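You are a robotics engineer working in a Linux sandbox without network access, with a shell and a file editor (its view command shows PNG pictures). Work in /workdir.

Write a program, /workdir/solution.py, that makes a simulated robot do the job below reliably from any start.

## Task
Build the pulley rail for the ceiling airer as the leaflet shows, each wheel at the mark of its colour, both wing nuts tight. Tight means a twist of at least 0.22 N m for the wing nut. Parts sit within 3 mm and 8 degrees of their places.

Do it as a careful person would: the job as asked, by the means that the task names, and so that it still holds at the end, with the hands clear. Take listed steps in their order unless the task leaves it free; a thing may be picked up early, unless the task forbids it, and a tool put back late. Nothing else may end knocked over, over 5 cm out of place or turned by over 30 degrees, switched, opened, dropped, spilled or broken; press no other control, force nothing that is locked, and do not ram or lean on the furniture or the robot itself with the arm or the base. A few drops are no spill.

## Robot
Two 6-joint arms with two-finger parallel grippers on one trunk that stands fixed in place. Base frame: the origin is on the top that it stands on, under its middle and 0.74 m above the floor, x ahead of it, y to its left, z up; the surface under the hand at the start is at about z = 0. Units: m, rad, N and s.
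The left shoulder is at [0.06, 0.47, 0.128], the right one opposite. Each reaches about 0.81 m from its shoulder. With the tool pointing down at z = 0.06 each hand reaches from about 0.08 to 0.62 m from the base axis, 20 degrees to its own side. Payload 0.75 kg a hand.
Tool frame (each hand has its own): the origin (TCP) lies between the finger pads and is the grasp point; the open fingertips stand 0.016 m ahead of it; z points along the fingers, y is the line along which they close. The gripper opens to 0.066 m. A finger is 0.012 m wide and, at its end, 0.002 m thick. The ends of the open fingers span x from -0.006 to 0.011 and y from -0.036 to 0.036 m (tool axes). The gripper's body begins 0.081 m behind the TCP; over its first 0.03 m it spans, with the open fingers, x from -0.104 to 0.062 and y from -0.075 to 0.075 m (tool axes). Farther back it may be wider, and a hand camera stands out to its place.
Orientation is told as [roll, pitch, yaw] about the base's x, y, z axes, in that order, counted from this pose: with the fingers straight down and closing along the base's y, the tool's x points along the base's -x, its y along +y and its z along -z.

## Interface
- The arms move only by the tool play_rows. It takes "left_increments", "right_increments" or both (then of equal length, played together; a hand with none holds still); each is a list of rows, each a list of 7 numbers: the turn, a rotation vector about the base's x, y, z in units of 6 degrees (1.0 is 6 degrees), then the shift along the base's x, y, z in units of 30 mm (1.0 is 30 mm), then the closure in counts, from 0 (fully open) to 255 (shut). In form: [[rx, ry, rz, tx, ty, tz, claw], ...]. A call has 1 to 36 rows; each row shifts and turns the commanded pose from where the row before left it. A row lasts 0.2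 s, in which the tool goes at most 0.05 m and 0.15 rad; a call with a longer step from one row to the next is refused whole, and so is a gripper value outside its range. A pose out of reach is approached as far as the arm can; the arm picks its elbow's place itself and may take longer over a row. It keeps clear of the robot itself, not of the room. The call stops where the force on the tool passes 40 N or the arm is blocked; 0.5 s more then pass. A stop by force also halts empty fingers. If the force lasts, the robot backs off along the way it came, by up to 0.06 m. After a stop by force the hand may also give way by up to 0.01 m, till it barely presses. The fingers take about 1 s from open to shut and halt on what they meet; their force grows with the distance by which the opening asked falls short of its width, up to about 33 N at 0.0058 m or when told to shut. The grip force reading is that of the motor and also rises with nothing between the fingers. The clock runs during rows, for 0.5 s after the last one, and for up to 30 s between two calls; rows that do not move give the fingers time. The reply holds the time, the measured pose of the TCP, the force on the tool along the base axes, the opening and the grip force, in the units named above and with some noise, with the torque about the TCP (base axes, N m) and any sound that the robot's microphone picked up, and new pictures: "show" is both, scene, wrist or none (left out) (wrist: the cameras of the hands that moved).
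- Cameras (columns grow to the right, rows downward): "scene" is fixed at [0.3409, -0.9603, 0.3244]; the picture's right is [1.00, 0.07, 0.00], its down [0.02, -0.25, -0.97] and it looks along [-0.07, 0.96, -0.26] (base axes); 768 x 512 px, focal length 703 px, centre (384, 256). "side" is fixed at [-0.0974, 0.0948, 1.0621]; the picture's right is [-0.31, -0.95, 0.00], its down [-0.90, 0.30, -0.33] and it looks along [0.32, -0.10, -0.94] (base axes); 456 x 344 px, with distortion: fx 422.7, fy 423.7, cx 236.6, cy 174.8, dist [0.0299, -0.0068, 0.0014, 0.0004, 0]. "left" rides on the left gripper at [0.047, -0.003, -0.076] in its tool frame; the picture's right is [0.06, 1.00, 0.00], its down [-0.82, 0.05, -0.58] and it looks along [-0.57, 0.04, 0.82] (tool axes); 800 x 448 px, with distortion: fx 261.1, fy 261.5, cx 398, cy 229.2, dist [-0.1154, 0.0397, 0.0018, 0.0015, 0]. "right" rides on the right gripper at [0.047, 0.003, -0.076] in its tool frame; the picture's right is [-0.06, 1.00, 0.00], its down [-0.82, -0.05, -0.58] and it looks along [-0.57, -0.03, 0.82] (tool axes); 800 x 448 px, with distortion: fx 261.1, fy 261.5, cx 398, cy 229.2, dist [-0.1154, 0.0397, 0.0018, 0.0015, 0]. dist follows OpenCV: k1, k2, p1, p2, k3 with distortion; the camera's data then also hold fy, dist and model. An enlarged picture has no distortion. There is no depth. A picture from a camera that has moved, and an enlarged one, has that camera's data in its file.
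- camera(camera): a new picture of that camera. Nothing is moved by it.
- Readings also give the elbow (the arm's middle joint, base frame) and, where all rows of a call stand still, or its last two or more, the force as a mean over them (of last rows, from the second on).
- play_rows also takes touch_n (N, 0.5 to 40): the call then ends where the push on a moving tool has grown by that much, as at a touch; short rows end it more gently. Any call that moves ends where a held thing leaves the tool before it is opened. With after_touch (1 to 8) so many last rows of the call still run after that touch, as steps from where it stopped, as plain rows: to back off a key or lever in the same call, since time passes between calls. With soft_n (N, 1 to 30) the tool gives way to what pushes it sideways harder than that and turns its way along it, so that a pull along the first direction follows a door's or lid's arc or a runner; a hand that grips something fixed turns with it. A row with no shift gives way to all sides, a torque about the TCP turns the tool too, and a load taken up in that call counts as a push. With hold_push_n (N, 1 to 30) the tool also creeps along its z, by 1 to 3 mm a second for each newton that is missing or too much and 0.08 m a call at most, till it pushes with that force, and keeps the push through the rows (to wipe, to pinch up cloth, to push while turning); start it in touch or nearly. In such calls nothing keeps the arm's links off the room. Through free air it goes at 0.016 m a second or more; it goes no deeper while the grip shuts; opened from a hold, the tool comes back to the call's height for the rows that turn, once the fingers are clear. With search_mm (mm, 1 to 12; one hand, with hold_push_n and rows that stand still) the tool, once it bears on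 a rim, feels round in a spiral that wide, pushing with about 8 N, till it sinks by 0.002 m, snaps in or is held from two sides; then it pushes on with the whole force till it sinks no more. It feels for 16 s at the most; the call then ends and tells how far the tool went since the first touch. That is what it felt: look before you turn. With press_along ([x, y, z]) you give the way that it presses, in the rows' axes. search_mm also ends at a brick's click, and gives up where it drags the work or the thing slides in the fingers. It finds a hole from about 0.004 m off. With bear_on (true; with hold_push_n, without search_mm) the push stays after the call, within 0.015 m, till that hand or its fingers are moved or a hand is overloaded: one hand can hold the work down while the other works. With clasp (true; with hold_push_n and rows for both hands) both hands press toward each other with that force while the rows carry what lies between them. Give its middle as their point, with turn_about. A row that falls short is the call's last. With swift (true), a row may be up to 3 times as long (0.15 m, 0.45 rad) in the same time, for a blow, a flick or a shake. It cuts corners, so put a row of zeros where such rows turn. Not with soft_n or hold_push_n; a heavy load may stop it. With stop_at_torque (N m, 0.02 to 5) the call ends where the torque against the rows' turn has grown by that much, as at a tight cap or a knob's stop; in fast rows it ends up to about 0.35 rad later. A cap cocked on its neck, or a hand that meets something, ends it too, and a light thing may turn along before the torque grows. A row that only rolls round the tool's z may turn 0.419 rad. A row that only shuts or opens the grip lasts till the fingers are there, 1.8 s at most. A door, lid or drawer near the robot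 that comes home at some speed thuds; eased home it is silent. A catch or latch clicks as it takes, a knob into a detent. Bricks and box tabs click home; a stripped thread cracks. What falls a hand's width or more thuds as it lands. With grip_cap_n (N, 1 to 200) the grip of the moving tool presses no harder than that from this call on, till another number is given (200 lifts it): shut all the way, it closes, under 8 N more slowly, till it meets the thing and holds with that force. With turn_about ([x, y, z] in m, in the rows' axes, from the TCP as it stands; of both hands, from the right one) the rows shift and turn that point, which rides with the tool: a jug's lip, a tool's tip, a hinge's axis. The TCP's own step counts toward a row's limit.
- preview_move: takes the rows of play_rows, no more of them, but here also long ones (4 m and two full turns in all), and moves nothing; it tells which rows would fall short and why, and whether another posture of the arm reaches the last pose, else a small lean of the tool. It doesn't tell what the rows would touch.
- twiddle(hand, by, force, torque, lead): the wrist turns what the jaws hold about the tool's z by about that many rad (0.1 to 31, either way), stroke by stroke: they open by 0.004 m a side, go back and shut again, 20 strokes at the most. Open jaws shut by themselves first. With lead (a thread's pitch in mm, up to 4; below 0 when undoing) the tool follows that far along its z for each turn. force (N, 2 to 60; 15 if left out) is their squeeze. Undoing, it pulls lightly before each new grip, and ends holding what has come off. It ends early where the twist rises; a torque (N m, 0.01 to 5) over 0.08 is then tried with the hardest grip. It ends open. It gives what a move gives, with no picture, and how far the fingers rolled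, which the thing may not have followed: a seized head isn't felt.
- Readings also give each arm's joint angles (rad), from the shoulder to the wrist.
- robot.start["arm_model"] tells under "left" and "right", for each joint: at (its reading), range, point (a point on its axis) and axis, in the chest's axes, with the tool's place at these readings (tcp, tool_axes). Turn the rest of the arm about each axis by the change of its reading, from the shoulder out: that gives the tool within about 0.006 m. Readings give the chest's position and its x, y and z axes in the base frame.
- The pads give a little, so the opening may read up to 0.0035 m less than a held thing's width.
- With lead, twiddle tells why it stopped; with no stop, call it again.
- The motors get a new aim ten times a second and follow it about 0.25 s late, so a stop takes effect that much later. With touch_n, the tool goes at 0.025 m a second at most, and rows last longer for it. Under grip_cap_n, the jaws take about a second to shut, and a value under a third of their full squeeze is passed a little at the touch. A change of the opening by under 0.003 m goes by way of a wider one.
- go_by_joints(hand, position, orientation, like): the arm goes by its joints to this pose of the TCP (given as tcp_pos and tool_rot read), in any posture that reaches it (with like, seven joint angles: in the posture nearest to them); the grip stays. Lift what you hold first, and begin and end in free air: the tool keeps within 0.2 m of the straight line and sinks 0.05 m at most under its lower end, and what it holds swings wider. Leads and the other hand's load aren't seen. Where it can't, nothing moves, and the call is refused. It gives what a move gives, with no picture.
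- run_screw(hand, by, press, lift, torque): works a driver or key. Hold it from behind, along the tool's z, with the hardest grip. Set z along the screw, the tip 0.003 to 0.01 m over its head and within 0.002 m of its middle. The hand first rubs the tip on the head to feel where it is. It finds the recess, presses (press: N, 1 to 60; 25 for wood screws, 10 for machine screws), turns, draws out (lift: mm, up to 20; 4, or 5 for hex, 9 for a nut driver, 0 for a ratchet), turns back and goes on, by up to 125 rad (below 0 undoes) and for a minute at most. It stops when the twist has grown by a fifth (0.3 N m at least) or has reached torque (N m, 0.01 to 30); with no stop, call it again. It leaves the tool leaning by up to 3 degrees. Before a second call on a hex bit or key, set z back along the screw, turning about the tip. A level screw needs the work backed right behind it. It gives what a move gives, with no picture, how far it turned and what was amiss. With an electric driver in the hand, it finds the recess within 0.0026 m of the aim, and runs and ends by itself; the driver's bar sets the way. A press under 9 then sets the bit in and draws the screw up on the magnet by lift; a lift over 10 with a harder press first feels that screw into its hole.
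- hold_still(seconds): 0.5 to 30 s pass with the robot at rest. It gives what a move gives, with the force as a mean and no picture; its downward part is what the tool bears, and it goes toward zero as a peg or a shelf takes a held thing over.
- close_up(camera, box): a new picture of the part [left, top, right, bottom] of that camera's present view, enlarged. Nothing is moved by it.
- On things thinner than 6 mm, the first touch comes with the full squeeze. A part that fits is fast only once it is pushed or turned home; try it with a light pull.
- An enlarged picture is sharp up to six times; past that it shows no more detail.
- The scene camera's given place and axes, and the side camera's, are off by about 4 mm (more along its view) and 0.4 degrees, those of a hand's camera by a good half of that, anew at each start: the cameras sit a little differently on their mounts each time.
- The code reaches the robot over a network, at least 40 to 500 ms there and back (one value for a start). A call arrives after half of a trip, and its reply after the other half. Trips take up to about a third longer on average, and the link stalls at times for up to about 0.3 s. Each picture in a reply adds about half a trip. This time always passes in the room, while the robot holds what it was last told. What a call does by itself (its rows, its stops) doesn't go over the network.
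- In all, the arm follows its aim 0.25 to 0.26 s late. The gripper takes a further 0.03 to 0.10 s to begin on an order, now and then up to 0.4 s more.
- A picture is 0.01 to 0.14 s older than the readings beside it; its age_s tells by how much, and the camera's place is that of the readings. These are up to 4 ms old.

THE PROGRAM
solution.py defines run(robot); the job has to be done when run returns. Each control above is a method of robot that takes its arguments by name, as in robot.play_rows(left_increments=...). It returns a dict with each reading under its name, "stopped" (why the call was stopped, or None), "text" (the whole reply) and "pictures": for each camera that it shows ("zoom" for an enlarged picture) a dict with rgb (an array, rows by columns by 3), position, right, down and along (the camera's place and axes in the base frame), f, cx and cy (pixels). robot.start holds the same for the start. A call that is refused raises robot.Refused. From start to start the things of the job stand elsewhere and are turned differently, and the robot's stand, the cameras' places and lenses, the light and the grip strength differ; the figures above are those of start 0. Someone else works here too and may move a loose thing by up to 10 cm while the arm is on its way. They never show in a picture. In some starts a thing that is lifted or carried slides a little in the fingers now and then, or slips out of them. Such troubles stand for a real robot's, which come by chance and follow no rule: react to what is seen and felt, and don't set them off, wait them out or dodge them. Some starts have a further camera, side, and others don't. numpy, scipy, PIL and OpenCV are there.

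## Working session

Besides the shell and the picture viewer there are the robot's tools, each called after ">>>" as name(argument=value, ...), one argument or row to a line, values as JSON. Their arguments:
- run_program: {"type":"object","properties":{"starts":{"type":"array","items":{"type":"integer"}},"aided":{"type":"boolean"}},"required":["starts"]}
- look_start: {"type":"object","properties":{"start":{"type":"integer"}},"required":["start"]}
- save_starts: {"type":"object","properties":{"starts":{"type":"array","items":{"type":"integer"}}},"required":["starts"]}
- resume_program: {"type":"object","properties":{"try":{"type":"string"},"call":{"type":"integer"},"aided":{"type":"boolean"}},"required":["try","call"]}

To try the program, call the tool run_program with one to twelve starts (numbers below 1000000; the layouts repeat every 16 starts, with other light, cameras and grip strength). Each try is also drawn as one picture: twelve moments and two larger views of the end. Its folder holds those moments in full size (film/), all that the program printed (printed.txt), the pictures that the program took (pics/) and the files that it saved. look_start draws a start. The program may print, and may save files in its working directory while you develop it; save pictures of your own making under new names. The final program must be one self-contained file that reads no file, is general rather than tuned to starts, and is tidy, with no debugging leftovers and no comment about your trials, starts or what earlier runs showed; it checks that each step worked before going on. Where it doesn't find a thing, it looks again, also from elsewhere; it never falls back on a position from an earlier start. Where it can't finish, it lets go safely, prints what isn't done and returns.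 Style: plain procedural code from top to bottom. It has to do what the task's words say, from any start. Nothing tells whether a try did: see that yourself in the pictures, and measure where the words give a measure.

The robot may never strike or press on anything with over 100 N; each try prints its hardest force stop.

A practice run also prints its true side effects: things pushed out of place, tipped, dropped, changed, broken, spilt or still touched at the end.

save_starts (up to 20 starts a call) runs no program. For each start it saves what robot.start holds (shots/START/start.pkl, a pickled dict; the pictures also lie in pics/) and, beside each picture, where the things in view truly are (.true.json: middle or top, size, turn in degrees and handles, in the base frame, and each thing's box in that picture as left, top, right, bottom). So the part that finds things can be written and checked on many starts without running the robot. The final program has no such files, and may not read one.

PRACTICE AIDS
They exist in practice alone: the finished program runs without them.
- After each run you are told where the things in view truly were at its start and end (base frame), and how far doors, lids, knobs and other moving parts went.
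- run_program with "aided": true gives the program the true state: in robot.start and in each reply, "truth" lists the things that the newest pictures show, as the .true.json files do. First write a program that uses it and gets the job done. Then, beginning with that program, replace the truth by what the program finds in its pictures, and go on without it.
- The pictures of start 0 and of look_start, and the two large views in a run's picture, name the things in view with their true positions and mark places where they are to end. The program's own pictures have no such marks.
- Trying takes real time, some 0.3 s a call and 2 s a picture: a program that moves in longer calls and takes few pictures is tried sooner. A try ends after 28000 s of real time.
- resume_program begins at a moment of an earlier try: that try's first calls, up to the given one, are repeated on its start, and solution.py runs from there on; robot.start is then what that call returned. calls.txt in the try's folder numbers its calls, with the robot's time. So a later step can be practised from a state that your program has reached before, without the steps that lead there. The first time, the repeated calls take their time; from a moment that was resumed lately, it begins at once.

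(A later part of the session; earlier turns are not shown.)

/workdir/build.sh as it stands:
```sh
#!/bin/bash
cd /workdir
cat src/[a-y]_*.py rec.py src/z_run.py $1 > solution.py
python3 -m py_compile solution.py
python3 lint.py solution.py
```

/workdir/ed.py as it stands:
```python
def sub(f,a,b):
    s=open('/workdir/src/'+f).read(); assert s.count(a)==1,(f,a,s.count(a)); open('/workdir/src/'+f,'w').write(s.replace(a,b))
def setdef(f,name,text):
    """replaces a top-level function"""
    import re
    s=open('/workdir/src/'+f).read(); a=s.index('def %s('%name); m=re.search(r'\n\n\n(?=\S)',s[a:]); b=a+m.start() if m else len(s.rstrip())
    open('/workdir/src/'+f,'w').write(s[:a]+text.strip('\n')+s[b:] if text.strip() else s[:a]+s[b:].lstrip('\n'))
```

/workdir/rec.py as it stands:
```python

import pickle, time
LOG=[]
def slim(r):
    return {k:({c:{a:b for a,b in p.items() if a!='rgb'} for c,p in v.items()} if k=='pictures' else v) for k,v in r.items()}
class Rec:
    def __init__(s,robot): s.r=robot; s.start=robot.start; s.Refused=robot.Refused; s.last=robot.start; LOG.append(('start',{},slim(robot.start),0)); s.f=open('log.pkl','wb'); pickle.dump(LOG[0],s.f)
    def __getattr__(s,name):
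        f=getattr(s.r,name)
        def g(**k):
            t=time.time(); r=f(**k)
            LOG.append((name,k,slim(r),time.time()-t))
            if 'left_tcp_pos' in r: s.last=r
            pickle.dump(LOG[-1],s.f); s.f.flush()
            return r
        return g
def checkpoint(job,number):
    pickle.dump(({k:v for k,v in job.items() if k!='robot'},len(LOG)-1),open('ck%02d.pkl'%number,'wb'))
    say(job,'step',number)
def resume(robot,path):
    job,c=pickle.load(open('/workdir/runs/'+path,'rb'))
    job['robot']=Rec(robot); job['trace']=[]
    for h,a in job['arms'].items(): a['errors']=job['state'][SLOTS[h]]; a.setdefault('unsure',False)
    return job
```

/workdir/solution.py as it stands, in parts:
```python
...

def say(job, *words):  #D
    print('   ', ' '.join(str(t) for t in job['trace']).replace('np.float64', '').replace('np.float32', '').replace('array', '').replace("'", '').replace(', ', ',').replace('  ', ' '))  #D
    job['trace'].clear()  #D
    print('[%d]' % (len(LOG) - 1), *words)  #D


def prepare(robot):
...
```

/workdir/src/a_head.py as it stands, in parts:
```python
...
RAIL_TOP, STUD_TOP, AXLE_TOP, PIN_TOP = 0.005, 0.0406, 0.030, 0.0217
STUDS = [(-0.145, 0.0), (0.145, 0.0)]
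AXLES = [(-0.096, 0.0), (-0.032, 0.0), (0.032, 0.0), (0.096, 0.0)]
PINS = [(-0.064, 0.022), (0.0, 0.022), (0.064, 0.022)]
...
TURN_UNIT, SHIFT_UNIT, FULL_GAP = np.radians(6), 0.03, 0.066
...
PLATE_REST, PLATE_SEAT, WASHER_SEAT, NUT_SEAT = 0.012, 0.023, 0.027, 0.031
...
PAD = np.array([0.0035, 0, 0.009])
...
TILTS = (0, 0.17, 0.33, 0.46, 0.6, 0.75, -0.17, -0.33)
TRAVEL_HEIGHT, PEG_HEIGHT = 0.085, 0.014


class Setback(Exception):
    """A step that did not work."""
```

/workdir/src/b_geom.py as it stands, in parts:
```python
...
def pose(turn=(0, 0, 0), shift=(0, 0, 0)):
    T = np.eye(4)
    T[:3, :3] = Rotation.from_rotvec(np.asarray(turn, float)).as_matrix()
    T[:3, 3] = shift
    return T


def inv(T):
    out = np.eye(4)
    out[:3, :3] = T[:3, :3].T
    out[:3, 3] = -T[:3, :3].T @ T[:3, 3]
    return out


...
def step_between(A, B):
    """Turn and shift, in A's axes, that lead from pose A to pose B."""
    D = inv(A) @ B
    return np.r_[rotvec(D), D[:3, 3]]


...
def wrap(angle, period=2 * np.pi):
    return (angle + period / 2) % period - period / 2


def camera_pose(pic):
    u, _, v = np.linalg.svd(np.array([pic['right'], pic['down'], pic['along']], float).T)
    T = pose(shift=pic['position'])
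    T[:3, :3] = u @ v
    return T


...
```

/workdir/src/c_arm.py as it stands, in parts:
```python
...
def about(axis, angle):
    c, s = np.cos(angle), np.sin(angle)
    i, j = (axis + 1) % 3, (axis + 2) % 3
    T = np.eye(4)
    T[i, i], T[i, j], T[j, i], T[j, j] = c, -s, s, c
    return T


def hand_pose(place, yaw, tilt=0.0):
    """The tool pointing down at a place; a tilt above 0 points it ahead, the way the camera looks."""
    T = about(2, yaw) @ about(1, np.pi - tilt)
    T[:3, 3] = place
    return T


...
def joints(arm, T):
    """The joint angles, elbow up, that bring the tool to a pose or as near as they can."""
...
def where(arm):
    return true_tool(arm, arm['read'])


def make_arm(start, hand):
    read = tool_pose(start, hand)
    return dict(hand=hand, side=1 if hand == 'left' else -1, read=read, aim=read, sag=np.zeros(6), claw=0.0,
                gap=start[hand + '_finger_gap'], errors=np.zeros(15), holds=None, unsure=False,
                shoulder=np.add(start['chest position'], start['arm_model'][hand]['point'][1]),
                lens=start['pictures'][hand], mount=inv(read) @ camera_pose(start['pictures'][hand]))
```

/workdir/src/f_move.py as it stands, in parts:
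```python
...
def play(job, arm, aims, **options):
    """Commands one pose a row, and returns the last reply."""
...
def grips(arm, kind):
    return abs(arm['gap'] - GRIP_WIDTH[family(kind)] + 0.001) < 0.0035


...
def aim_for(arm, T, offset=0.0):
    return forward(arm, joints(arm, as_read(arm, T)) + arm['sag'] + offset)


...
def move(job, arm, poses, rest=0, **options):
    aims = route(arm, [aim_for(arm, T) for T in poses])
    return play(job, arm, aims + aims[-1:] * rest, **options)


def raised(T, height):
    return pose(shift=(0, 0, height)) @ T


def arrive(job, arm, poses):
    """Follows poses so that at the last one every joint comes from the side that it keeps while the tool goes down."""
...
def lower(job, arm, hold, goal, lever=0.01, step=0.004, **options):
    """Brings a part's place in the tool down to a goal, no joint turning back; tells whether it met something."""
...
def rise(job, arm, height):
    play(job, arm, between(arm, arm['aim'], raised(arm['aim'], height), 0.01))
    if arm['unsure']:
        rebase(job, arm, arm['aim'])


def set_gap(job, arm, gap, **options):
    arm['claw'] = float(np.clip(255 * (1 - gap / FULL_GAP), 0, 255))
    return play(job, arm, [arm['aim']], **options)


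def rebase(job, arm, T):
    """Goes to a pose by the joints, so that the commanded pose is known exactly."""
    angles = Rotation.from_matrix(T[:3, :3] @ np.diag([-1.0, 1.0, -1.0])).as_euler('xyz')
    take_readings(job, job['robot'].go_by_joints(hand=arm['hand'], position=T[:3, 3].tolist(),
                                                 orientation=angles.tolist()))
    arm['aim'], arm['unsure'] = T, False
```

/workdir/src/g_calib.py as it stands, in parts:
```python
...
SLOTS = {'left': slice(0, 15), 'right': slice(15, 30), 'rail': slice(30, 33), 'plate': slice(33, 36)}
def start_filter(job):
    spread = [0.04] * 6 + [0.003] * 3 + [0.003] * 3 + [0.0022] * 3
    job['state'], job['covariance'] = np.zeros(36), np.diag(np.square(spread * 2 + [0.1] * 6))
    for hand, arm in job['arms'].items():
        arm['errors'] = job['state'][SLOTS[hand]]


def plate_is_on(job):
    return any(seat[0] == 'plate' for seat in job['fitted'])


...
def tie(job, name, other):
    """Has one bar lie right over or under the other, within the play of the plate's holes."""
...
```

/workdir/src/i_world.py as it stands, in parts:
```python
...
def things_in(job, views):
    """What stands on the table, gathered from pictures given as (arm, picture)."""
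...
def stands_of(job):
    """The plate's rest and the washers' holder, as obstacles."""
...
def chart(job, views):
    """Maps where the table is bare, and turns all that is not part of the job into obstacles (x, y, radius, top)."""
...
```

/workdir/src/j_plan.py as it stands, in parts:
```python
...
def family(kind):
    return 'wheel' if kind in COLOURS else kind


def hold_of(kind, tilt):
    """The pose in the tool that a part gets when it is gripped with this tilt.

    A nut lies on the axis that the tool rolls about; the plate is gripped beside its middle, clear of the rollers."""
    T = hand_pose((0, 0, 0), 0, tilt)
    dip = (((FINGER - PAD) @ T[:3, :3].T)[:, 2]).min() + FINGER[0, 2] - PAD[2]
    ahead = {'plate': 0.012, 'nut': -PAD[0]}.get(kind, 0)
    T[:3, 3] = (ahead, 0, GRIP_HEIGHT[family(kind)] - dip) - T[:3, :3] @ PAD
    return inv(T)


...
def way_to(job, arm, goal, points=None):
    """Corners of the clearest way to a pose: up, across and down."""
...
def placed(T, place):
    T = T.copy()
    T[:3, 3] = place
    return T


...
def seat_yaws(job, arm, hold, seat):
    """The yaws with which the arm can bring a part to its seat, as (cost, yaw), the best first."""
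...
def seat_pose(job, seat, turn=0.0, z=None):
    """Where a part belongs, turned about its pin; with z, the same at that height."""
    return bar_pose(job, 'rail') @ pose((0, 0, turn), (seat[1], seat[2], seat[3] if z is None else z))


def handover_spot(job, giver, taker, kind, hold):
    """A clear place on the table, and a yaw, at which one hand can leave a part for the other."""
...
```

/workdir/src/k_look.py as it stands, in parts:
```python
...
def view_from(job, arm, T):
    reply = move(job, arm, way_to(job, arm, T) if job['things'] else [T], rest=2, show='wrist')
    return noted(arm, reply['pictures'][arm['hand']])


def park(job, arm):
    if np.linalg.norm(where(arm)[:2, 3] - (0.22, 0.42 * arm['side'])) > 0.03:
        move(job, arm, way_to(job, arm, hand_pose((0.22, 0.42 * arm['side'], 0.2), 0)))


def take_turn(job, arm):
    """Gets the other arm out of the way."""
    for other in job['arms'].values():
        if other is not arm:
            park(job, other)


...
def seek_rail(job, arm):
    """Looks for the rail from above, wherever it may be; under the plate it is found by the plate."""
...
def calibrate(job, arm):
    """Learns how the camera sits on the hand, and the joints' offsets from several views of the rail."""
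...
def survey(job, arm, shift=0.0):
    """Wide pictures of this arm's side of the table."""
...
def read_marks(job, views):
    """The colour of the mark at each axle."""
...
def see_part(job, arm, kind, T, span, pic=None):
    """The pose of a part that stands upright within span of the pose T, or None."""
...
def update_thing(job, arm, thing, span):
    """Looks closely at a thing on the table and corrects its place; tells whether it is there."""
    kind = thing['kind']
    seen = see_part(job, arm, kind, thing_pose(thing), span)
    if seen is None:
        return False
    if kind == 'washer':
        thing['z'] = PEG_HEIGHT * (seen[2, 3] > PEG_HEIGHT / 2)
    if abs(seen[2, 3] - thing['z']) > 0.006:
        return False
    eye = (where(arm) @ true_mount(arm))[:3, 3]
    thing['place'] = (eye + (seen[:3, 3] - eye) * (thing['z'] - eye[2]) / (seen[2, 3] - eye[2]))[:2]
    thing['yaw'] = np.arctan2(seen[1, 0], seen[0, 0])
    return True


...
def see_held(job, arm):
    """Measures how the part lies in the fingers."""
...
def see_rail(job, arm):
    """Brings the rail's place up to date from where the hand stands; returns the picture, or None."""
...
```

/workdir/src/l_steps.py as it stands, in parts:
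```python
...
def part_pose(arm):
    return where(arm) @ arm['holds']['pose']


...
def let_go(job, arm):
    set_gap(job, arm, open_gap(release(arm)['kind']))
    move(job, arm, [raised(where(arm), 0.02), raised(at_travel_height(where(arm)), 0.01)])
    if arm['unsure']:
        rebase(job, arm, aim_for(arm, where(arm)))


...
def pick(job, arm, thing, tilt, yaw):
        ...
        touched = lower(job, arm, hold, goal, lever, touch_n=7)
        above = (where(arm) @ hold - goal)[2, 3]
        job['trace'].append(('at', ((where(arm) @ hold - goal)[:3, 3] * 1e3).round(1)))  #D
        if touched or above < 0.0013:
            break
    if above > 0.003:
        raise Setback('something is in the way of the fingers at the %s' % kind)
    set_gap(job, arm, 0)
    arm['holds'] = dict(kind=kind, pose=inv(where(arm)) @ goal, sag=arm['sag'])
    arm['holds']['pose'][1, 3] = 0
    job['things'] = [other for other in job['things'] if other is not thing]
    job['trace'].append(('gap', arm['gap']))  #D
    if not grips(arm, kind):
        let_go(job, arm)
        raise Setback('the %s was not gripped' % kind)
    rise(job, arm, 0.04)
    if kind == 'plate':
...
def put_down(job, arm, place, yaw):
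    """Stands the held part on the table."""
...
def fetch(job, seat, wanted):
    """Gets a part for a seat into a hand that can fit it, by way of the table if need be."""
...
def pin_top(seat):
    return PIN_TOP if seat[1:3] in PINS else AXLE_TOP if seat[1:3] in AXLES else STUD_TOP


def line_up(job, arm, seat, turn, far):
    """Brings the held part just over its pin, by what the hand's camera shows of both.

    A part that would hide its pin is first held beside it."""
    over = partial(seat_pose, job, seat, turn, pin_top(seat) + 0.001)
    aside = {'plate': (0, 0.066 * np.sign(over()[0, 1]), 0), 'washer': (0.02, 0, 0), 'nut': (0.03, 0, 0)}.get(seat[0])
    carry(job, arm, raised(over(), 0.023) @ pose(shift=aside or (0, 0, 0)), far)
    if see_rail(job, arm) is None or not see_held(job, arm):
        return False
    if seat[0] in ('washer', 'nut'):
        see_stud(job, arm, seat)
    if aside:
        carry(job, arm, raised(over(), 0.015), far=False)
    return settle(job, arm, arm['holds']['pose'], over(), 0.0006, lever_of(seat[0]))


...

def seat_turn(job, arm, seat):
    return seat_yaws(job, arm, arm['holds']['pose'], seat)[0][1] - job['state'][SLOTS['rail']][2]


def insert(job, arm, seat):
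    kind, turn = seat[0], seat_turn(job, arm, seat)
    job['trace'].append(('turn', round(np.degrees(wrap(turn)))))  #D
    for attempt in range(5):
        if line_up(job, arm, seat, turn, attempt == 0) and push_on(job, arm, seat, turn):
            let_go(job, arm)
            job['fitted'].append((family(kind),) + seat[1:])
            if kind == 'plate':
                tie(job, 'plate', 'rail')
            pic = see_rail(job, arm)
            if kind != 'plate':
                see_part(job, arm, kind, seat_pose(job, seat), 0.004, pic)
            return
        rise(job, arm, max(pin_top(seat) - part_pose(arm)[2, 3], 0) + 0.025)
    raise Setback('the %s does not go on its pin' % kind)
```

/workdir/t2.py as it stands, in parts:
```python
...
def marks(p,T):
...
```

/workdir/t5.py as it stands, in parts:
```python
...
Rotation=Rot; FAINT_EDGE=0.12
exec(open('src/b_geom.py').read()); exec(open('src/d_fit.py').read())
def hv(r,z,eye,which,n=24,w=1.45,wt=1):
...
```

```bash
cd /workdir && cat ed.py && cat > src/m_nuts.py <<'EOF'

# ---------------------------------------------------------------- the wing nuts
# The wrist turns a nut half a turn at a time, up to a roll of ROLL_END, and only ever forward while it grips.

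def roll(job, arm, angle, step, rest, **options):
    """Rolls the hand; returns the twist against it, and whether the call was stopped."""
    count = max(int(np.ceil(angle / step)), 1)
    aims = [arm['aim'] @ about(2, angle * k / count) for k in range(1, count + 1)]
    reply = play(job, arm, aims + aims[-1:] * rest, **options)
    return reply[arm['hand'] + '_torque'][2], bool(reply['stopped'])


def stroke(job, arm):
    return roll(job, arm, ROLL_END - joints(arm, arm['aim'])[5], 0.12, 1, stop_at_torque=0.15)


def start_thread(job, arm, seat, turn):
    """Presses the held nut on the stud's tip and gives it its first half turn; tells whether it ran freely."""
    lower(job, arm, arm['holds']['pose'], seat_pose(job, seat, turn, STUD_TOP - 0.0035), step=0.0015)
    job['trace'].append(('tip', ((part_pose(arm) - seat_pose(job, seat))[:3, 3] * 1e3).round(1), job['robot'].last[arm['hand'] + '_contact_force']))  #D
    job['trace'].append(('stroke', stroke(job, arm), ((part_pose(arm) - seat_pose(job, seat))[:3, 3] * 1e3).round(1)))  #D
    return True


def draw_up(job, arm, goal):
    """Turns on in short steps until the twist reads as much as the goal, or the wrist is at its end."""
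    while joints(arm, arm['aim'])[5] < ROLL_END + 0.2:
        twist, stopped = roll(job, arm, 0.04, 0.02, 3)
        job['trace'].append(twist)  #D
        if stopped:
            raise Setback('the hand was stopped while it turned the nut')
        if twist >= goal:
            return True
    return False


def across_hub(arm, nut):
    """The nut's upright pose, with that one of its two yaws which leaves the wrist a long stroke."""
    waist = np.arctan2(*(nut[:2, 3] - arm['shoulder'][:2])[::-1])
    middle = waist - (ROLL_END - np.pi)
    return pose((0, 0, middle + wrap(np.arctan2(nut[1, 0], nut[0, 0]) - middle, np.pi)), nut[:3, 3])


def look_at_nut(job, arm, nut, hold):
    """Brings the open hand over a nut on its stud, and returns the nut's pose."""
    arm['claw'] = 255 * (1 - NUT_CLEAR / FULL_GAP)
    for span in (0.007, 0.012, 0.012):
        over = raised(nut, 0.014) @ inv(hold)
        near = np.linalg.norm((over - where(arm))[:2, 3]) < 0.015
        arrive(job, arm, [raised(where(arm), 0.012), over] if near else way_to(job, arm, over))
        seen = see_part(job, arm, 'nut', nut, span)
        if seen is not None:
            nut, change = across_hub(arm, seen), step_between(nut, across_hub(arm, seen))
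            if abs(change[2]) < 0.25 and np.linalg.norm(change[3:5]) < 0.006:
                return nut
    raise Setback('the nut was not seen on its stud')


def tighten(job, seat):
    """Runs a nut down its stud, looking at it before each new grip, and draws it tight."""
    arm = min(job['arms'].values(), key=lambda arm: np.linalg.norm(arm['shoulder'] - seat_pose(job, seat)[:3, 3]))
    take_turn(job, arm)
    nut = across_hub(arm, seat_pose(job, seat, z=0.036))
    nut = across_hub(arm, placed(about(2, job['nut_yaw']), nut[:3, 3]))
    hold, idle = hold_of('nut', 0), [0.1]
    for number in range(26):
        before, nut = nut, look_at_nut(job, arm, nut, hold)
        if number:
            # A nut that is gripped beside the roll axis drags the rail along, by twice that distance a stroke.
            hold[0, 3] = np.clip(hold[0, 3] + 0.35 * where(arm)[:3, 0] @ (nut - before)[:3, 3], -0.001, 0.005)
        for height in (0.0035, 0.0005):
            lower(job, arm, hold, raised(nut, height))
        set_gap(job, arm, 0)
        if not grips(arm, 'nut'):
            raise Setback('the nut was not gripped on its stud')
        twist, stopped = stroke(job, arm)
        job['trace'].append(('N', round(nut[2, 3] * 1e3, 1), round(hold[0, 3] * 1e3, 1), twist, stopped))  #D
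        idle += [twist] * (not stopped)
        tight = stopped and draw_up(job, arm, np.median(idle) + TIGHT_TWIST)
        set_gap(job, arm, NUT_CLEAR)
        nut = across_hub(arm, placed(where(arm) @ hold, nut[:3, 3]))
        if arm['unsure']:
            rise(job, arm, 0.03)
        if tight:
            if look_at_nut(job, arm, nut, hold)[2, 3] > NUT_SEAT + 0.004:
                raise Setback('the nut jams above its seat')
            rise(job, arm, 0.04)
            see_rail(job, arm)
            return
    raise Setback('the nut does not come tight')
EOF
cat > src/z_run.py <<'EOF'


# ---------------------------------------------------------------- the job

def make_job(robot):
    job = dict(robot=robot, arms={hand: make_arm(robot.start, hand) for hand in ('left', 'right')}, found=set(),
               fitted=[], things=[], stands=[], others=np.zeros((0, 4)))
    job['trace'] = []  #D
    return job


def prepare(job):
    """Calibrates both arms, maps the table and reads the rail's marks."""
    start_filter(job)
    for arm in job['arms'].values():
        rebase(job, arm, hand_pose((0.22, 0.42 * arm['side'], 0.22), 0))
    views = []
    for arm in job['arms'].values():
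        views += calibrate(job, arm) + survey(job, arm)
        say(job, 'calibrated', np.degrees(arm['errors'][:6]).round(1))  #D
    job['things'] = things_in(job, views)
    job['stands'] = stands_of(job)
    chart(job, views)
    job['marks'] = read_marks(job, views)
    say(job, job['marks'], [(t['kind'], round(float(t['score']), 2)) for t in job['things']])  #D


def free_hands(job):
    """Puts down what a hand holds, and lifts both hands clear of the work."""
    for arm in job['arms'].values():
        if arm['holds']:
            kind, hold, home = (arm['holds'][key] for key in ('kind', 'pose', 'home'))
            rise(job, arm, 0.04)
            spot = (home[:3, 3], yaw_of(home)) if kind == 'plate' else handover_spot(job, arm, arm, kind, hold)
            put_down(job, arm, *spot)
        elif where(arm)[2, 3] < TRAVEL_HEIGHT:
            set_gap(job, arm, arm['gap'] + 0.012 * (arm['claw'] == 255))
            rise(job, arm, TRAVEL_HEIGHT + 0.01 - where(arm)[2, 3])
        if arm['unsure']:
            rebase(job, arm, aim_for(arm, where(arm)))


def look_again(job, shift):
    """Maps the table anew, from places that lie a little beside the former ones."""
    if not plate_is_on(job):
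        job['found'].discard('plate')
    views = []
    for arm in job['arms'].values():
        arm['claw'] = 0.0
        views += [(arm, seek_rail(job, arm))] + survey(job, arm, shift)
    job['things'] = things_in(job, views)
    chart(job, views)
    say(job, [(t['kind'], t['place'].round(3), round(float(t['score']), 2)) for t in job['things']])  #D


def seats_of(job):
    """The leaflet's steps; each seat is a kind of part and its place on the rail."""
    def leftmost_first(kind, places, z):
        return sorted(((kind, x, y, z) for x, y in places), key=lambda seat: -seat_pose(job, seat)[1, 3])
    return (leftmost_first('spacer', STUDS, RAIL_TOP) + leftmost_first('roller', PINS, RAIL_TOP)
            + leftmost_first('bush', AXLES, RAIL_TOP)
            + [(colour, x, y, RAIL_TOP + 0.002) for colour, (x, y) in zip(job['marks'], AXLES)]
            + [('plate', 0.0, 0.0, PLATE_SEAT)]
            + leftmost_first('washer', STUDS, WASHER_SEAT) + leftmost_first('nut', STUDS, NUT_SEAT))


def fit_part(job, seat, wanted):
    if (family(seat[0]),) + seat[1:] not in job['fitted']:
        insert(job, fetch(job, seat, wanted), seat)
    if seat[0] == 'nut':
        tighten(job, seat)


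def persist(job, step):
    """Does a step; after a setback it frees the hands, looks again and tries anew. Tells whether it worked."""
    for attempt in range(5):
        try:
            if attempt:
                free_hands(job)
            if attempt and 'marks' in job:
                look_again(job, 0.012 * (attempt - 2))
            step()
            return True
        except (Setback, job['robot'].Refused) as setback:
            say(job, 'Setback:', setback)  #D
            print('Setback:', setback)
    return False


def withdraw(job):
    free_hands(job)
    for arm in job['arms'].values():
        park(job, arm)


def build(job, first=0):
    seats = seats_of(job)
    for number, seat in list(enumerate(seats))[first:]:
        checkpoint(job, number)  #D
        wanted = sum(other[0] == seat[0] for other in seats[number:])
        if not persist(job, partial(fit_part, job, seat, wanted)):
            print('Not done:', ', '.join(other[0] for other in seats[number:]))
            return
    checkpoint(job, len(seats))  #D
    print('The rail is built and both wing nuts are tight.')


def run(robot):
    robot = Rec(robot)  #D
    job = make_job(robot)
    if persist(job, partial(prepare, job)):
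        build(job)
    else:
        print('Not done: nothing was fitted.')
    try:
        withdraw(job)
    except (Setback, robot.Refused) as setback:
        print('The hands could not be withdrawn:', setback)
EOF
python3 - <<'EOF'
from ed import *
sub('src/a_head.py',"TRAVEL_HEIGHT, PEG_HEIGHT = 0.085, 0.014","TRAVEL_HEIGHT, PEG_HEIGHT = 0.085, 0.014\n# The twist asked for is counted beyond the wrist's friction, with a margin over the 0.22 N m that the task names.\nROLL_END, NUT_CLEAR, TIGHT_TWIST = 2.7, 0.052, 0.33")
s=open('src/a_head.py').read()
i=s.index('def say(')
s=s[:i]+'''def say(job, *words):  #D
    with open('trace.txt', 'a') as f:  #D
        print('   ', ' '.join(str(t) for t in job['trace']).replace('np.float64', '').replace('np.float32', '').replace('array', '').replace("'", '').replace(', ', ',').replace('  ', ' '), file=f)  #D
        print('[%d]' % (len(LOG) - 1), *words, file=f)  #D
    job['trace'].clear()  #D
'''
open('src/a_head.py','w').write(s)
sub('src/b_geom.py',"def camera_pose(pic):","def yaw_of(T):\n    return np.arctan2(T[1, 0], T[0, 0])\n\n\ndef camera_pose(pic):")
sub('src/m_nuts.py',"np.arctan2(nut[1, 0], nut[0, 0])","yaw_of(nut)")
sub('src/k_look.py',"np.arctan2(seen[1, 0], seen[0, 0])","yaw_of(seen)")
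sub('src/k_look.py',"way_to(job, arm, T) if job['things'] else [T]","way_to(job, arm, T) if job['stands'] else [T]")
sub('src/k_look.py',"        move(job, arm, way_to(job, arm, hand_pose((0.22, 0.42 * arm['side'], 0.2), 0)))","        T = hand_pose((0.22, 0.42 * arm['side'], 0.2), 0)\n        move(job, arm, way_to(job, arm, T) if job['stands'] else [T])")
sub('src/j_plan.py',"'nut': -PAD[0]}","'nut': 0.002 - PAD[0]}")
sub('src/j_plan.py',"A nut lies on the axis","A nut lies near the axis")
sub('src/l_steps.py',"sag=arm['sag'])","sag=arm['sag'], home=goal)")
setdef('src/l_steps.py','seat_turn','''def seat_turn(job, arm, seat):
    cost, yaw = seat_yaws(job, arm, arm['holds']['pose'], seat)[0]
    if cost == np.inf:
        raise Setback('the seat of the %s is out of reach' % seat[0])
    return yaw - job['state'][SLOTS['rail']][2]
''')
setdef('src/l_steps.py','insert','''def insert(job, arm, seat):
    kind, turn, far = seat[0], seat_turn(job, arm, seat), True
    job['trace'].append(('turn', round(np.degrees(wrap(turn)))))  #D
    for _ in range(6):
        lined_up = line_up(job, arm, seat, turn, far)
        if lined_up and (start_thread if kind == 'nut' else push_on)(job, arm, seat, turn):
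            break
        rise(job, arm, max(pin_top(seat) - part_pose(arm)[2, 3], 0) + 0.025)
        far = lined_up is None
        if far:
            seek_rail(job, arm)
            turn = seat_turn(job, arm, seat)
    else:
        raise Setback('the %s does not go on its pin' % kind)
    job['nut_yaw'] = yaw_of(part_pose(arm))
    let_go(job, arm)
    job['fitted'].append((family(kind),) + seat[1:])
    if kind == 'plate':
        tie(job, 'plate', 'rail')
    pic = see_rail(job, arm)
    if kind != 'nut':
        see_part(job, arm, kind, seat_pose(job, seat), 0.004, pic)
''')
sub('src/l_steps.py',"""    if see_rail(job, arm) is None or not see_held(job, arm):
        return False""","""    if see_rail(job, arm) is None:
        return None
    if not see_held(job, arm):
        return False""")
sub('src/l_steps.py','''    A part that would hide its pin is first held beside it."""''','''    A part that would hide its pin is first held beside it. Tells whether it worked; None if the rail is not there."""''')
sub('src/m_nuts.py',"""    nut = across_hub(arm, seat_pose(job, seat, z=0.036))
    nut = across_hub(arm, placed(about(2, job['nut_yaw']), nut[:3, 3]))
""","""    nut = across_hub(arm, pose((0, 0, job['nut_yaw']), seat_pose(job, seat, z=0.037)[:3, 3]))
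""")
EOF
./build.sh; grep -n "def setdef" -A12 ed.py | head -5
```

```text
def sub(f,a,b):
    s=open('/workdir/src/'+f).read(); assert s.count(a)==1,(f,a,s.count(a)); open('/workdir/src/'+f,'w').write(s.replace(a,b))
def setdef(f,name,text):
    """replaces a top-level function"""
    import re
    s=open('/workdir/src/'+f).read(); a=s.index('def %s('%name); m=re.search(r'\n\n\n(?=\S)',s[a:]); b=a+m.start() if m else len(s.rstrip())
    open('/workdir/src/'+f,'w').write(s[:a]+text.strip('\n')+s[b:] if text.strip() else s[:a]+s[b:].lstrip('\n'))
undefined say in feasible_plan
undefined ROLL_END in stroke
undefined ROLL_END in draw_up
undefined ROLL_END in across_hub
undefined NUT_CLEAR in look_at_nut
undefined TIGHT_TWIST in tighten
undefined NUT_CLEAR in tighten
undefined say in checkpoint
undefined say in prepare
undefined yaw_of in free_hands
undefined say in look_again
undefined say in persist
3:def setdef(f,name,text):
4-    """replaces a top-level function"""
5-    import re
6-    s=open('/workdir/src/'+f).read(); a=s.index('def %s('%name); m=re.search(r'\n\n\n(?=\S)',s[a:]); b=a+m.start() if m else len(s.rstrip())
7-    open('/workdir/src/'+f,'w').write(s[:a]+text.strip('\n')+s[b:] if text.strip() else s[:a]+s[b:].lstrip('\n'))Traceback (most recent call last):
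  File "<stdin>", line 2, in <module>
  File "/workdir/ed.py", line 2, in sub
    s=open('/workdir/src/'+f).read(); assert s.count(a)==1,(f,a,s.count(a)); open('/workdir/src/'+f,'w').write(s.replace(a,b))
      ~~~~^^^^^^^^^^^^^^^^^^^
FileNotFoundError: [Errno 2] No such file or directory: '/workdir/src/src/a_head.py'
```

```bash
cd /workdir && cat >> rec.py <<'EOF'
def say(job, *words):
    with open('trace.txt', 'a') as f:
        print('   ', ' '.join(str(t) for t in job['trace']).replace('np.float64', '').replace('np.float32', '').replace('array', '').replace("'", '').replace(', ', ',').replace('  ', ' '), file=f)
        print('[%d]' % (len(LOG) - 1), *words, file=f)
    job['trace'].clear()
EOF
python3 - <<'EOF'
from ed import *
sub('a_head.py',"TRAVEL_HEIGHT, PEG_HEIGHT = 0.085, 0.014","TRAVEL_HEIGHT, PEG_HEIGHT = 0.085, 0.014\n# The twist asked for is counted beyond the wrist's friction, with a margin over the 0.22 N m that the task names.\nROLL_END, NUT_CLEAR, TIGHT_TWIST = 2.7, 0.052, 0.33")
sub('b_geom.py',"def camera_pose(pic):","def yaw_of(T):\n    return np.arctan2(T[1, 0], T[0, 0])\n\n\ndef camera_pose(pic):")
sub('m_nuts.py',"np.arctan2(nut[1, 0], nut[0, 0])","yaw_of(nut)")
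sub('k_look.py',"np.arctan2(seen[1, 0], seen[0, 0])","yaw_of(seen)")
sub('k_look.py',"way_to(job, arm, T) if job['things'] else [T]","way_to(job, arm, T) if job['stands'] else [T]")
sub('k_look.py',"        move(job, arm, way_to(job, arm, hand_pose((0.22, 0.42 * arm['side'], 0.2), 0)))","        T = hand_pose((0.22, 0.42 * arm['side'], 0.2), 0)\n        move(job, arm, way_to(job, arm, T) if job['stands'] else [T])")
sub('j_plan.py',"'nut': -PAD[0]}","'nut': 0.002 - PAD[0]}")
sub('j_plan.py',"A nut lies on the axis","A nut lies near the axis")
sub('l_steps.py',"sag=arm['sag'])","sag=arm['sag'], home=goal)")
setdef('l_steps.py','seat_turn','''def seat_turn(job, arm, seat):
    cost, yaw = seat_yaws(job, arm, arm['holds']['pose'], seat)[0]
    if cost == np.inf:
        raise Setback('the seat of the %s is out of reach' % seat[0])
    return yaw - job['state'][SLOTS['rail']][2]
''')
setdef('l_steps.py','insert','''def insert(job, arm, seat):
    kind, turn, far = seat[0], seat_turn(job, arm, seat), True
    job['trace'].append(('turn', round(np.degrees(wrap(turn)))))  #D
    for _ in range(6):
        lined_up = line_up(job, arm, seat, turn, far)
        if lined_up and (start_thread if kind == 'nut' else push_on)(job, arm, seat, turn):
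            break
        rise(job, arm, max(pin_top(seat) - part_pose(arm)[2, 3], 0) + 0.025)
        far = lined_up is None
        if far:
            seek_rail(job, arm)
            turn = seat_turn(job, arm, seat)
    else:
        raise Setback('the %s does not go on its pin' % kind)
    job['nut_yaw'] = yaw_of(part_pose(arm))
    let_go(job, arm)
    job['fitted'].append((family(kind),) + seat[1:])
    if kind == 'plate':
        tie(job, 'plate', 'rail')
    pic = see_rail(job, arm)
    if kind != 'nut':
        see_part(job, arm, kind, seat_pose(job, seat), 0.004, pic)
''')
sub('l_steps.py',"""    if see_rail(job, arm) is None or not see_held(job, arm):
        return False""","""    if see_rail(job, arm) is None:
        return None
    if not see_held(job, arm):
        return False""")
sub('l_steps.py','''    A part that would hide its pin is first held beside it."""''','''    A part that would hide its pin is first held beside it. Tells whether it worked; None if the rail is not there."""''')
sub('m_nuts.py',"""    nut = across_hub(arm, seat_pose(job, seat, z=0.036))
    nut = across_hub(arm, placed(about(2, job['nut_yaw']), nut[:3, 3]))
""","""    nut = across_hub(arm, pose((0, 0, job['nut_yaw']), seat_pose(job, seat, z=0.037)[:3, 3]))
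""")
EOF
./build.sh; python3 - <<'EOF'
from k import *
import inspect,k
print(open('k.py').read()[:1500])
EOF
```

```text
from dev import *
import glob as _g
for _f in sorted(_g.glob('/workdir/src/[a-y]_*.py')): exec(compile(open(_f).read(),_f,'exec'))
```

>>> run_program(
  starts=[8,9,10,11,12,13],
)

```text
start 8: the program ran to its end; ended at 1364 s after 782 calls; force stops 0; side effects: none; picture: runs/026_start8/film.png
truly, at the start (base frame, m): steel pulley rail middle [0.289, -0.131, 0.02], turned -94.0 degrees; white guide roller middle [0.339, -0.528, 0.009], turned -104.0 degrees; white guide roller middle [0.128, -0.342, 0.009], turned -84.0 degrees; white guide roller middle [0.301, -0.516, 0.009], turned -46.0 degrees; brass bush middle [0.192, -0.145, 0.009], turned -26.0 degrees; red pulley wheel middle [0.244, 0.124, 0.007], turned 93.0 degrees; brass bush middle [0.51, 0.136, 0.009], turned -7.0 degrees; yellow pulley wheel middle [0.116, -0.087, 0.007], turned 171.0 degrees; brass bush middle [0.372, 0.038, 0.009], turned 78.0 degrees; green pulley wheel middle [0.326, 0.231, 0.007], turned -176.0 degrees; brass bush middle [0.236, 0.204, 0.009], turned 150.0 degrees; blue pulley wheel middle [0.17, 0.178, 0.007], turned -165.0 degrees; teal cover plate middle [0.43, -0.15, 0.014], turned -90.0 degrees; black spacer middle [0.339, -0.388, 0.009], turned -49.0 degrees; orange fibre washer middle [0.43, -0.368, 0.016], turned -90.0 degrees; black spacer middle [0.421, -0.574, 0.009], turned -150.0 degrees
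truly, at the end (base frame, m): steel pulley rail middle [0.283, -0.146, 0.02], turned -94.0 degrees; white guide roller middle [0.299, -0.211, 0.014], turned -13.0 degrees; white guide roller middle [0.307, -0.083, 0.014], turned -68.0 degrees; white guide roller middle [0.303, -0.147, 0.014], turned 45.0 degrees; brass bush middle [0.275, -0.241, 0.014], turned -55.0 degrees; red pulley wheel middle [0.287, -0.05, 0.014], turned 73.0 degrees; brass bush middle [0.288, -0.05, 0.014], turned -51.0 degrees; yellow pulley wheel middle [0.283, -0.113, 0.014], turned -174.0 degrees; brass bush middle [0.283, -0.114, 0.014], turned 93.0 degrees; green pulley wheel middle [0.28, -0.178, 0.014], turned -175.0 degrees; brass bush middle [0.279, -0.178, 0.014], turned 135.0 degrees; blue pulley wheel middle [0.275, -0.241, 0.014], turned 166.0 degrees; teal cover plate middle [0.431, -0.15, 0.014], turned -90.0 degrees; black spacer middle [0.291, -0.001, 0.014], turned 11.0 degrees; orange fibre washer middle [0.43, -0.368, 0.016], turned -90.0 degrees; black spacer middle [0.272, -0.291, 0.014], turned -90.0 degrees
Setback: the bush does not go on its pin
Setback: the bush does not go on its pin
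Setback: the red does not go on its pin
Setback: the plate does not go on its pin
Setback: the rail was not found
Setback: the rail was not found
Setback: the rail was not found
Setback: the rail was not found
Not done: plate, washer, washer, nut, nut

start 9: the program ran to its end; ended at 1792 s after 816 calls; force stops 0; side effects: none; picture: runs/026_start9/film.png
truly, at the start (base frame, m): steel pulley rail middle [0.318, -0.065, 0.02], turned -97.0 degrees; white guide roller middle [0.274, -0.334, 0.009], turned 138.0 degrees; white guide roller middle [0.22, -0.305, 0.009], turned -141.0 degrees; white guide roller middle [0.186, -0.332, 0.009], turned -31.0 degrees; brass bush middle [0.43, 0.176, 0.009], turned -81.0 degrees; red pulley wheel middle [0.335, 0.26, 0.007], turned 146.0 degrees; brass bush middle [0.519, 0.272, 0.009], turned 12.0 degrees; yellow pulley wheel middle [0.179, 0.204, 0.007], turned 139.0 degrees; brass bush middle [0.431, 0.22, 0.009], turned 2.0 degrees; green pulley wheel middle [0.428, 0.295, 0.007], turned -100.0 degrees; brass bush middle [0.3, 0.151, 0.009], turned -100.0 degrees; blue pulley wheel middle [0.203, 0.281, 0.007], turned 73.0 degrees; teal cover plate middle [0.43, -0.05, 0.014], turned -90.0 degrees; black spacer middle [0.362, -0.336, 0.009], turned -36.0 degrees; orange fibre washer middle [0.43, -0.268, 0.016], turned -90.0 degrees; black spacer middle [0.593, -0.35, 0.009], turned 100.0 degrees
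truly, at the end (base frame, m): steel pulley rail middle [0.313, -0.059, 0.02], turned -97.0 degrees; white guide roller middle [0.325, -0.125, 0.014], turned -179.0 degrees; white guide roller middle [0.341, 0.002, 0.014], turned -83.0 degrees; white guide roller middle [0.333, -0.062, 0.014], turned -2.0 degrees; brass bush middle [0.307, -0.091, 0.014], turned -113.0 degrees; red pulley wheel middle [0.323, 0.037, 0.014], turned 116.0 degrees; brass bush middle [0.323, 0.036, 0.014], turned -20.0 degrees; yellow pulley wheel middle [0.315, -0.027, 0.014], turned 108.0 degrees; green pulley wheel middle [0.307, -0.09, 0.014], turned 169.0 degrees; brass bush middle [0.3, -0.154, 0.014], turned -131.0 degrees; blue pulley wheel middle [0.3, -0.154, 0.014], turned 28.0 degrees; teal cover plate middle [0.311, -0.059, 0.025], turned -97.0 degrees; black spacer middle [0.329, 0.086, 0.014], turned -7.0 degrees; orange fibre washer middle [0.329, 0.085, 0.029], turned -36.0 degrees; black spacer middle [0.293, -0.203, 0.014], turned -98.0 degrees; orange fibre washer middle [0.293, -0.203, 0.029], turned -67.0 degrees
Setback: the spacer is not where it was
The rail is built and both wing nuts are tight.

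start 10: the program ran to its end; ended at 2134 s after 1105 calls; force stops 0; side effects: none; picture: runs/026_start10/film.png
truly, at the start (base frame, m): steel pulley rail middle [0.297, -0.031, 0.02], turned -95.0 degrees; white guide roller middle [0.187, -0.28, 0.009], turned 165.0 degrees; white guide roller middle [0.285, -0.371, 0.009], turned 144.0 degrees; white guide roller middle [0.223, -0.092, 0.009], turned 88.0 degrees; brass bush middle [0.088, 0.104, 0.009], turned -92.0 degrees; red pulley wheel middle [0.361, 0.232, 0.007], turned -100.0 degrees; brass bush middle [0.153, 0.098, 0.009], turned -10.0 degrees; yellow pulley wheel middle [0.28, 0.201, 0.007], turned -69.0 degrees; brass bush middle [0.279, 0.287, 0.009], turned 94.0 degrees; green pulley wheel middle [0.431, 0.278, 0.007], turned -84.0 degrees; brass bush middle [0.573, 0.23, 0.009], turned 52.0 degrees; blue pulley wheel middle [0.177, 0.294, 0.007], turned -21.0 degrees; teal cover plate middle [0.421, -0.021, 0.014], turned -91.0 degrees; black spacer middle [0.206, -0.435, 0.009], turned 25.0 degrees; orange fibre washer middle [0.419, -0.239, 0.016], turned -91.0 degrees; black spacer middle [0.545, -0.392, 0.009], turned -96.0 degrees
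truly, at the end (base frame, m): steel pulley rail middle [0.294, -0.032, 0.02], turned -95.0 degrees; white guide roller middle [0.314, -0.034, 0.014], turned 164.0 degrees; white guide roller middle [0.308, -0.098, 0.014], turned -173.0 degrees; white guide roller middle [0.319, 0.03, 0.014], turned 87.0 degrees; brass bush middle [0.289, -0.064, 0.014], turned -107.0 degrees; red pulley wheel middle [0.3, 0.064, 0.014], turned -116.0 degrees; brass bush middle [0.284, -0.128, 0.014], turned -24.0 degrees; yellow pulley wheel middle [0.294, -0.001, 0.014], turned -99.0 degrees; brass bush middle [0.3, 0.064, 0.014], turned 79.0 degrees; green pulley wheel middle [0.289, -0.064, 0.014], turned -144.0 degrees; blue pulley wheel middle [0.283, -0.127, 0.014], turned -51.0 degrees; teal cover plate middle [0.292, -0.032, 0.025], turned -95.0 degrees; black spacer middle [0.28, -0.176, 0.014], turned 70.0 degrees; orange fibre washer middle [0.303, 0.113, 0.029], turned -6.0 degrees; black spacer middle [0.304, 0.112, 0.014], turned -25.0 degrees; orange fibre washer middle [0.279, -0.176, 0.029], turned -96.0 degrees
Setback: the spacer is not where it was
Setback: the roller does not go on its pin
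Setback: the bush was not gripped
The rail is built and both wing nuts are tight.

start 11: the program ran to its end; ended at 1402 s after 721 calls; force stops 0; side effects: none; picture: runs/026_start11/film.png
truly, at the start (base frame, m): steel pulley rail middle [0.31, -0.067, 0.02], turned -82.0 degrees; white guide roller middle [0.23, -0.144, 0.009], turned 147.0 degrees; white guide roller middle [0.223, -0.412, 0.009], turned 180.0 degrees; white guide roller middle [0.156, -0.155, 0.009], turned 61.0 degrees; brass bush middle [0.325, 0.345, 0.009], turned 131.0 degrees; red pulley wheel middle [0.338, 0.206, 0.007], turned -129.0 degrees; brass bush middle [0.039, 0.256, 0.009], turned 141.0 degrees; yellow pulley wheel middle [0.115, -0.027, 0.007], turned 13.0 degrees; brass bush middle [0.515, 0.239, 0.009], turned -94.0 degrees; green pulley wheel middle [0.255, 0.166, 0.007], turned 84.0 degrees; brass bush middle [0.44, 0.147, 0.009], turned 100.0 degrees; blue pulley wheel middle [0.203, 0.085, 0.007], turned 64.0 degrees; teal cover plate middle [0.438, -0.074, 0.014], turned -86.0 degrees; black spacer middle [0.138, -0.09, 0.009], turned -79.0 degrees; orange fibre washer middle [0.453, -0.291, 0.016], turned -86.0 degrees; black spacer middle [0.114, -0.182, 0.009], turned 134.0 degrees
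truly, at the end (base frame, m): steel pulley rail middle [0.308, -0.068, 0.02], turned -82.0 degrees; white guide roller middle [0.32, -0.002, 0.014], turned 176.0 degrees; white guide roller middle [0.337, -0.129, 0.014], turned -105.0 degrees; white guide roller middle [0.328, -0.066, 0.014], turned 75.0 degrees; brass bush middle [0.293, 0.027, 0.014], turned 145.0 degrees; red pulley wheel middle [0.293, 0.027, 0.014], turned -144.0 degrees; brass bush middle [0.302, -0.037, 0.014], turned 155.0 degrees; yellow pulley wheel middle [0.302, -0.037, 0.014], turned 119.0 degrees; brass bush middle [0.311, -0.101, 0.014], turned -95.0 degrees; green pulley wheel middle [0.311, -0.101, 0.014], turned 70.0 degrees; brass bush middle [0.32, -0.163, 0.014], turned 39.0 degrees; blue pulley wheel middle [0.32, -0.163, 0.014], turned 33.0 degrees; teal cover plate middle [0.307, -0.068, 0.025], turned -82.0 degrees; black spacer middle [0.286, 0.075, 0.014], turned -65.0 degrees; orange fibre washer middle [0.453, -0.286, 0.017], turned -152.0 degrees; black spacer middle [0.327, -0.212, 0.014], turned 103.0 degrees
Setback: the washer was not gripped
Setback: no washer was found
Setback: no washer was found
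Setback: no washer was found
Setback: no washer was found
Setback: no washer was found
Not done: washer, nut, nut

start 12: the program ran to its end; ended at 1051 s after 552 calls; force stops 0; side effects: none; picture: runs/026_start12/film.png
truly, at the start (base frame, m): steel pulley rail middle [0.296, -0.057, 0.02], turned -91.0 degrees; white guide roller middle [0.216, -0.282, 0.009], turned 171.0 degrees; white guide roller middle [0.237, 0.034, 0.009], turned 107.0 degrees; white guide roller middle [0.353, -0.141, 0.009], turned -173.0 degrees; brass bush middle [0.655, 0.143, 0.009], turned 107.0 degrees; red pulley wheel middle [0.338, 0.169, 0.007], turned 161.0 degrees; brass bush middle [0.434, 0.311, 0.009], turned 27.0 degrees; yellow pulley wheel middle [0.171, 0.146, 0.007], turned -120.0 degrees; brass bush middle [0.18, 0.225, 0.009], turned -71.0 degrees; green pulley wheel middle [0.433, 0.193, 0.007], turned 166.0 degrees; brass bush middle [0.469, 0.263, 0.009], turned 68.0 degrees; blue pulley wheel middle [0.277, 0.27, 0.007], turned 94.0 degrees; teal cover plate middle [0.449, -0.044, 0.014], turned -93.0 degrees; black spacer middle [0.119, -0.271, 0.009], turned -58.0 degrees; orange fibre washer middle [0.436, -0.262, 0.016], turned -93.0 degrees; black spacer middle [0.305, -0.373, 0.009], turned 80.0 degrees
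truly, at the end (base frame, m): steel pulley rail middle [0.296, -0.057, 0.02], turned -91.0 degrees; white guide roller middle [0.216, -0.282, 0.009], turned 171.0 degrees; white guide roller middle [0.192, -0.008, 0.009], turned 120.0 degrees; white guide roller middle [0.353, -0.141, 0.009], turned -173.0 degrees; brass bush middle [0.655, 0.143, 0.009], turned 107.0 degrees; red pulley wheel middle [0.338, 0.169, 0.007], turned 161.0 degrees; brass bush middle [0.434, 0.311, 0.009], turned 27.0 degrees; yellow pulley wheel middle [0.171, 0.146, 0.007], turned -120.0 degrees; brass bush middle [0.18, 0.225, 0.009], turned -71.0 degrees; green pulley wheel middle [0.433, 0.193, 0.007], turned 166.0 degrees; brass bush middle [0.469, 0.263, 0.009], turned 68.0 degrees; blue pulley wheel middle [0.277, 0.27, 0.007], turned 94.0 degrees; teal cover plate middle [0.449, -0.044, 0.014], turned -93.0 degrees; black spacer middle [0.298, 0.088, 0.014], turned -13.0 degrees; orange fibre washer middle [0.436, -0.262, 0.016], turned -93.0 degrees; black spacer middle [0.291, -0.201, 0.014], turned 111.0 degrees
Setback: the roller does not go on its pin
Setback: the roller is not where it was
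Setback: the roller does not go on its pin
Setback: the roller does not go on its pin
Setback: the roller does not go on its pin
Not done: roller, roller, roller, bush, bush, bush, bush, red, yellow, green, blue, plate, washer, washer, nut, nut

start 13: the program ran to its end; ended at 973 s after 600 calls; force stops 0; side effects: airer washer0 is still touched; picture: runs/026_start13/film.png
truly, at the start (base frame, m): steel pulley rail middle [0.312, -0.095, 0.02], turned -89.0 degrees; white guide roller middle [0.361, -0.421, 0.009], turned -43.0 degrees; white guide roller middle [0.208, -0.127, 0.009], turned 72.0 degrees; white guide roller middle [0.25, -0.386, 0.009], turned 35.0 degrees; brass bush middle [0.116, -0.127, 0.009], turned 137.0 degrees; red pulley wheel middle [0.346, 0.158, 0.007], turned -155.0 degrees; brass bush middle [0.239, -0.057, 0.009], turned 28.0 degrees; yellow pulley wheel middle [0.154, 0.121, 0.007], turned 34.0 degrees; brass bush middle [0.425, 0.166, 0.009], turned 26.0 degrees; green pulley wheel middle [0.432, 0.25, 0.007], turned 94.0 degrees; brass bush middle [0.47, 0.115, 0.009], turned 134.0 degrees; blue pulley wheel middle [0.145, 0.227, 0.007], turned -69.0 degrees; teal cover plate middle [0.416, -0.09, 0.014], turned -90.0 degrees; black spacer middle [0.4, -0.449, 0.009], turned -20.0 degrees; orange fibre washer middle [0.416, -0.308, 0.016], turned -90.0 degrees; black spacer middle [0.188, -0.175, 0.009], turned -39.0 degrees
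truly, at the end (base frame, m): steel pulley rail middle [0.309, -0.098, 0.02], turned -89.0 degrees; white guide roller middle [0.33, -0.162, 0.014], turned 17.0 degrees; white guide roller middle [0.328, -0.034, 0.014], turned 103.0 degrees; white guide roller middle [0.329, -0.098, 0.014], turned 80.0 degrees; brass bush middle [0.308, -0.194, 0.014], turned 107.0 degrees; red pulley wheel middle [0.305, -0.002, 0.014], turned -169.0 degrees; brass bush middle [0.307, -0.131, 0.014], turned 39.0 degrees; yellow pulley wheel middle [0.306, -0.066, 0.014], turned 34.0 degrees; brass bush middle [0.305, -0.002, 0.014], turned 12.0 degrees; green pulley wheel middle [0.307, -0.131, 0.014], turned 92.0 degrees; brass bush middle [0.306, -0.066, 0.014], turned 104.0 degrees; blue pulley wheel middle [0.307, -0.194, 0.014], turned -99.0 degrees; teal cover plate middle [0.306, -0.098, 0.025], turned -89.0 degrees; black spacer middle [0.309, -0.243, 0.014], turned 19.0 degrees; orange fibre washer middle [0.284, 0.007, 0.088], turned -86.0 degrees; black spacer middle [0.304, 0.047, 0.014], turned -40.0 degrees
Setback: the spacer is not where it was
Setback: it found no way there; nothing moved
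Setback: it found no way there; nothing moved
Setback: it found no way there; nothing moved
Setback: it found no way there; nothing moved
Setback: it found no way there; nothing moved
Not done: washer, washer, nut, nut
The hands could not be withdrawn: it found no way there; nothing moved
```

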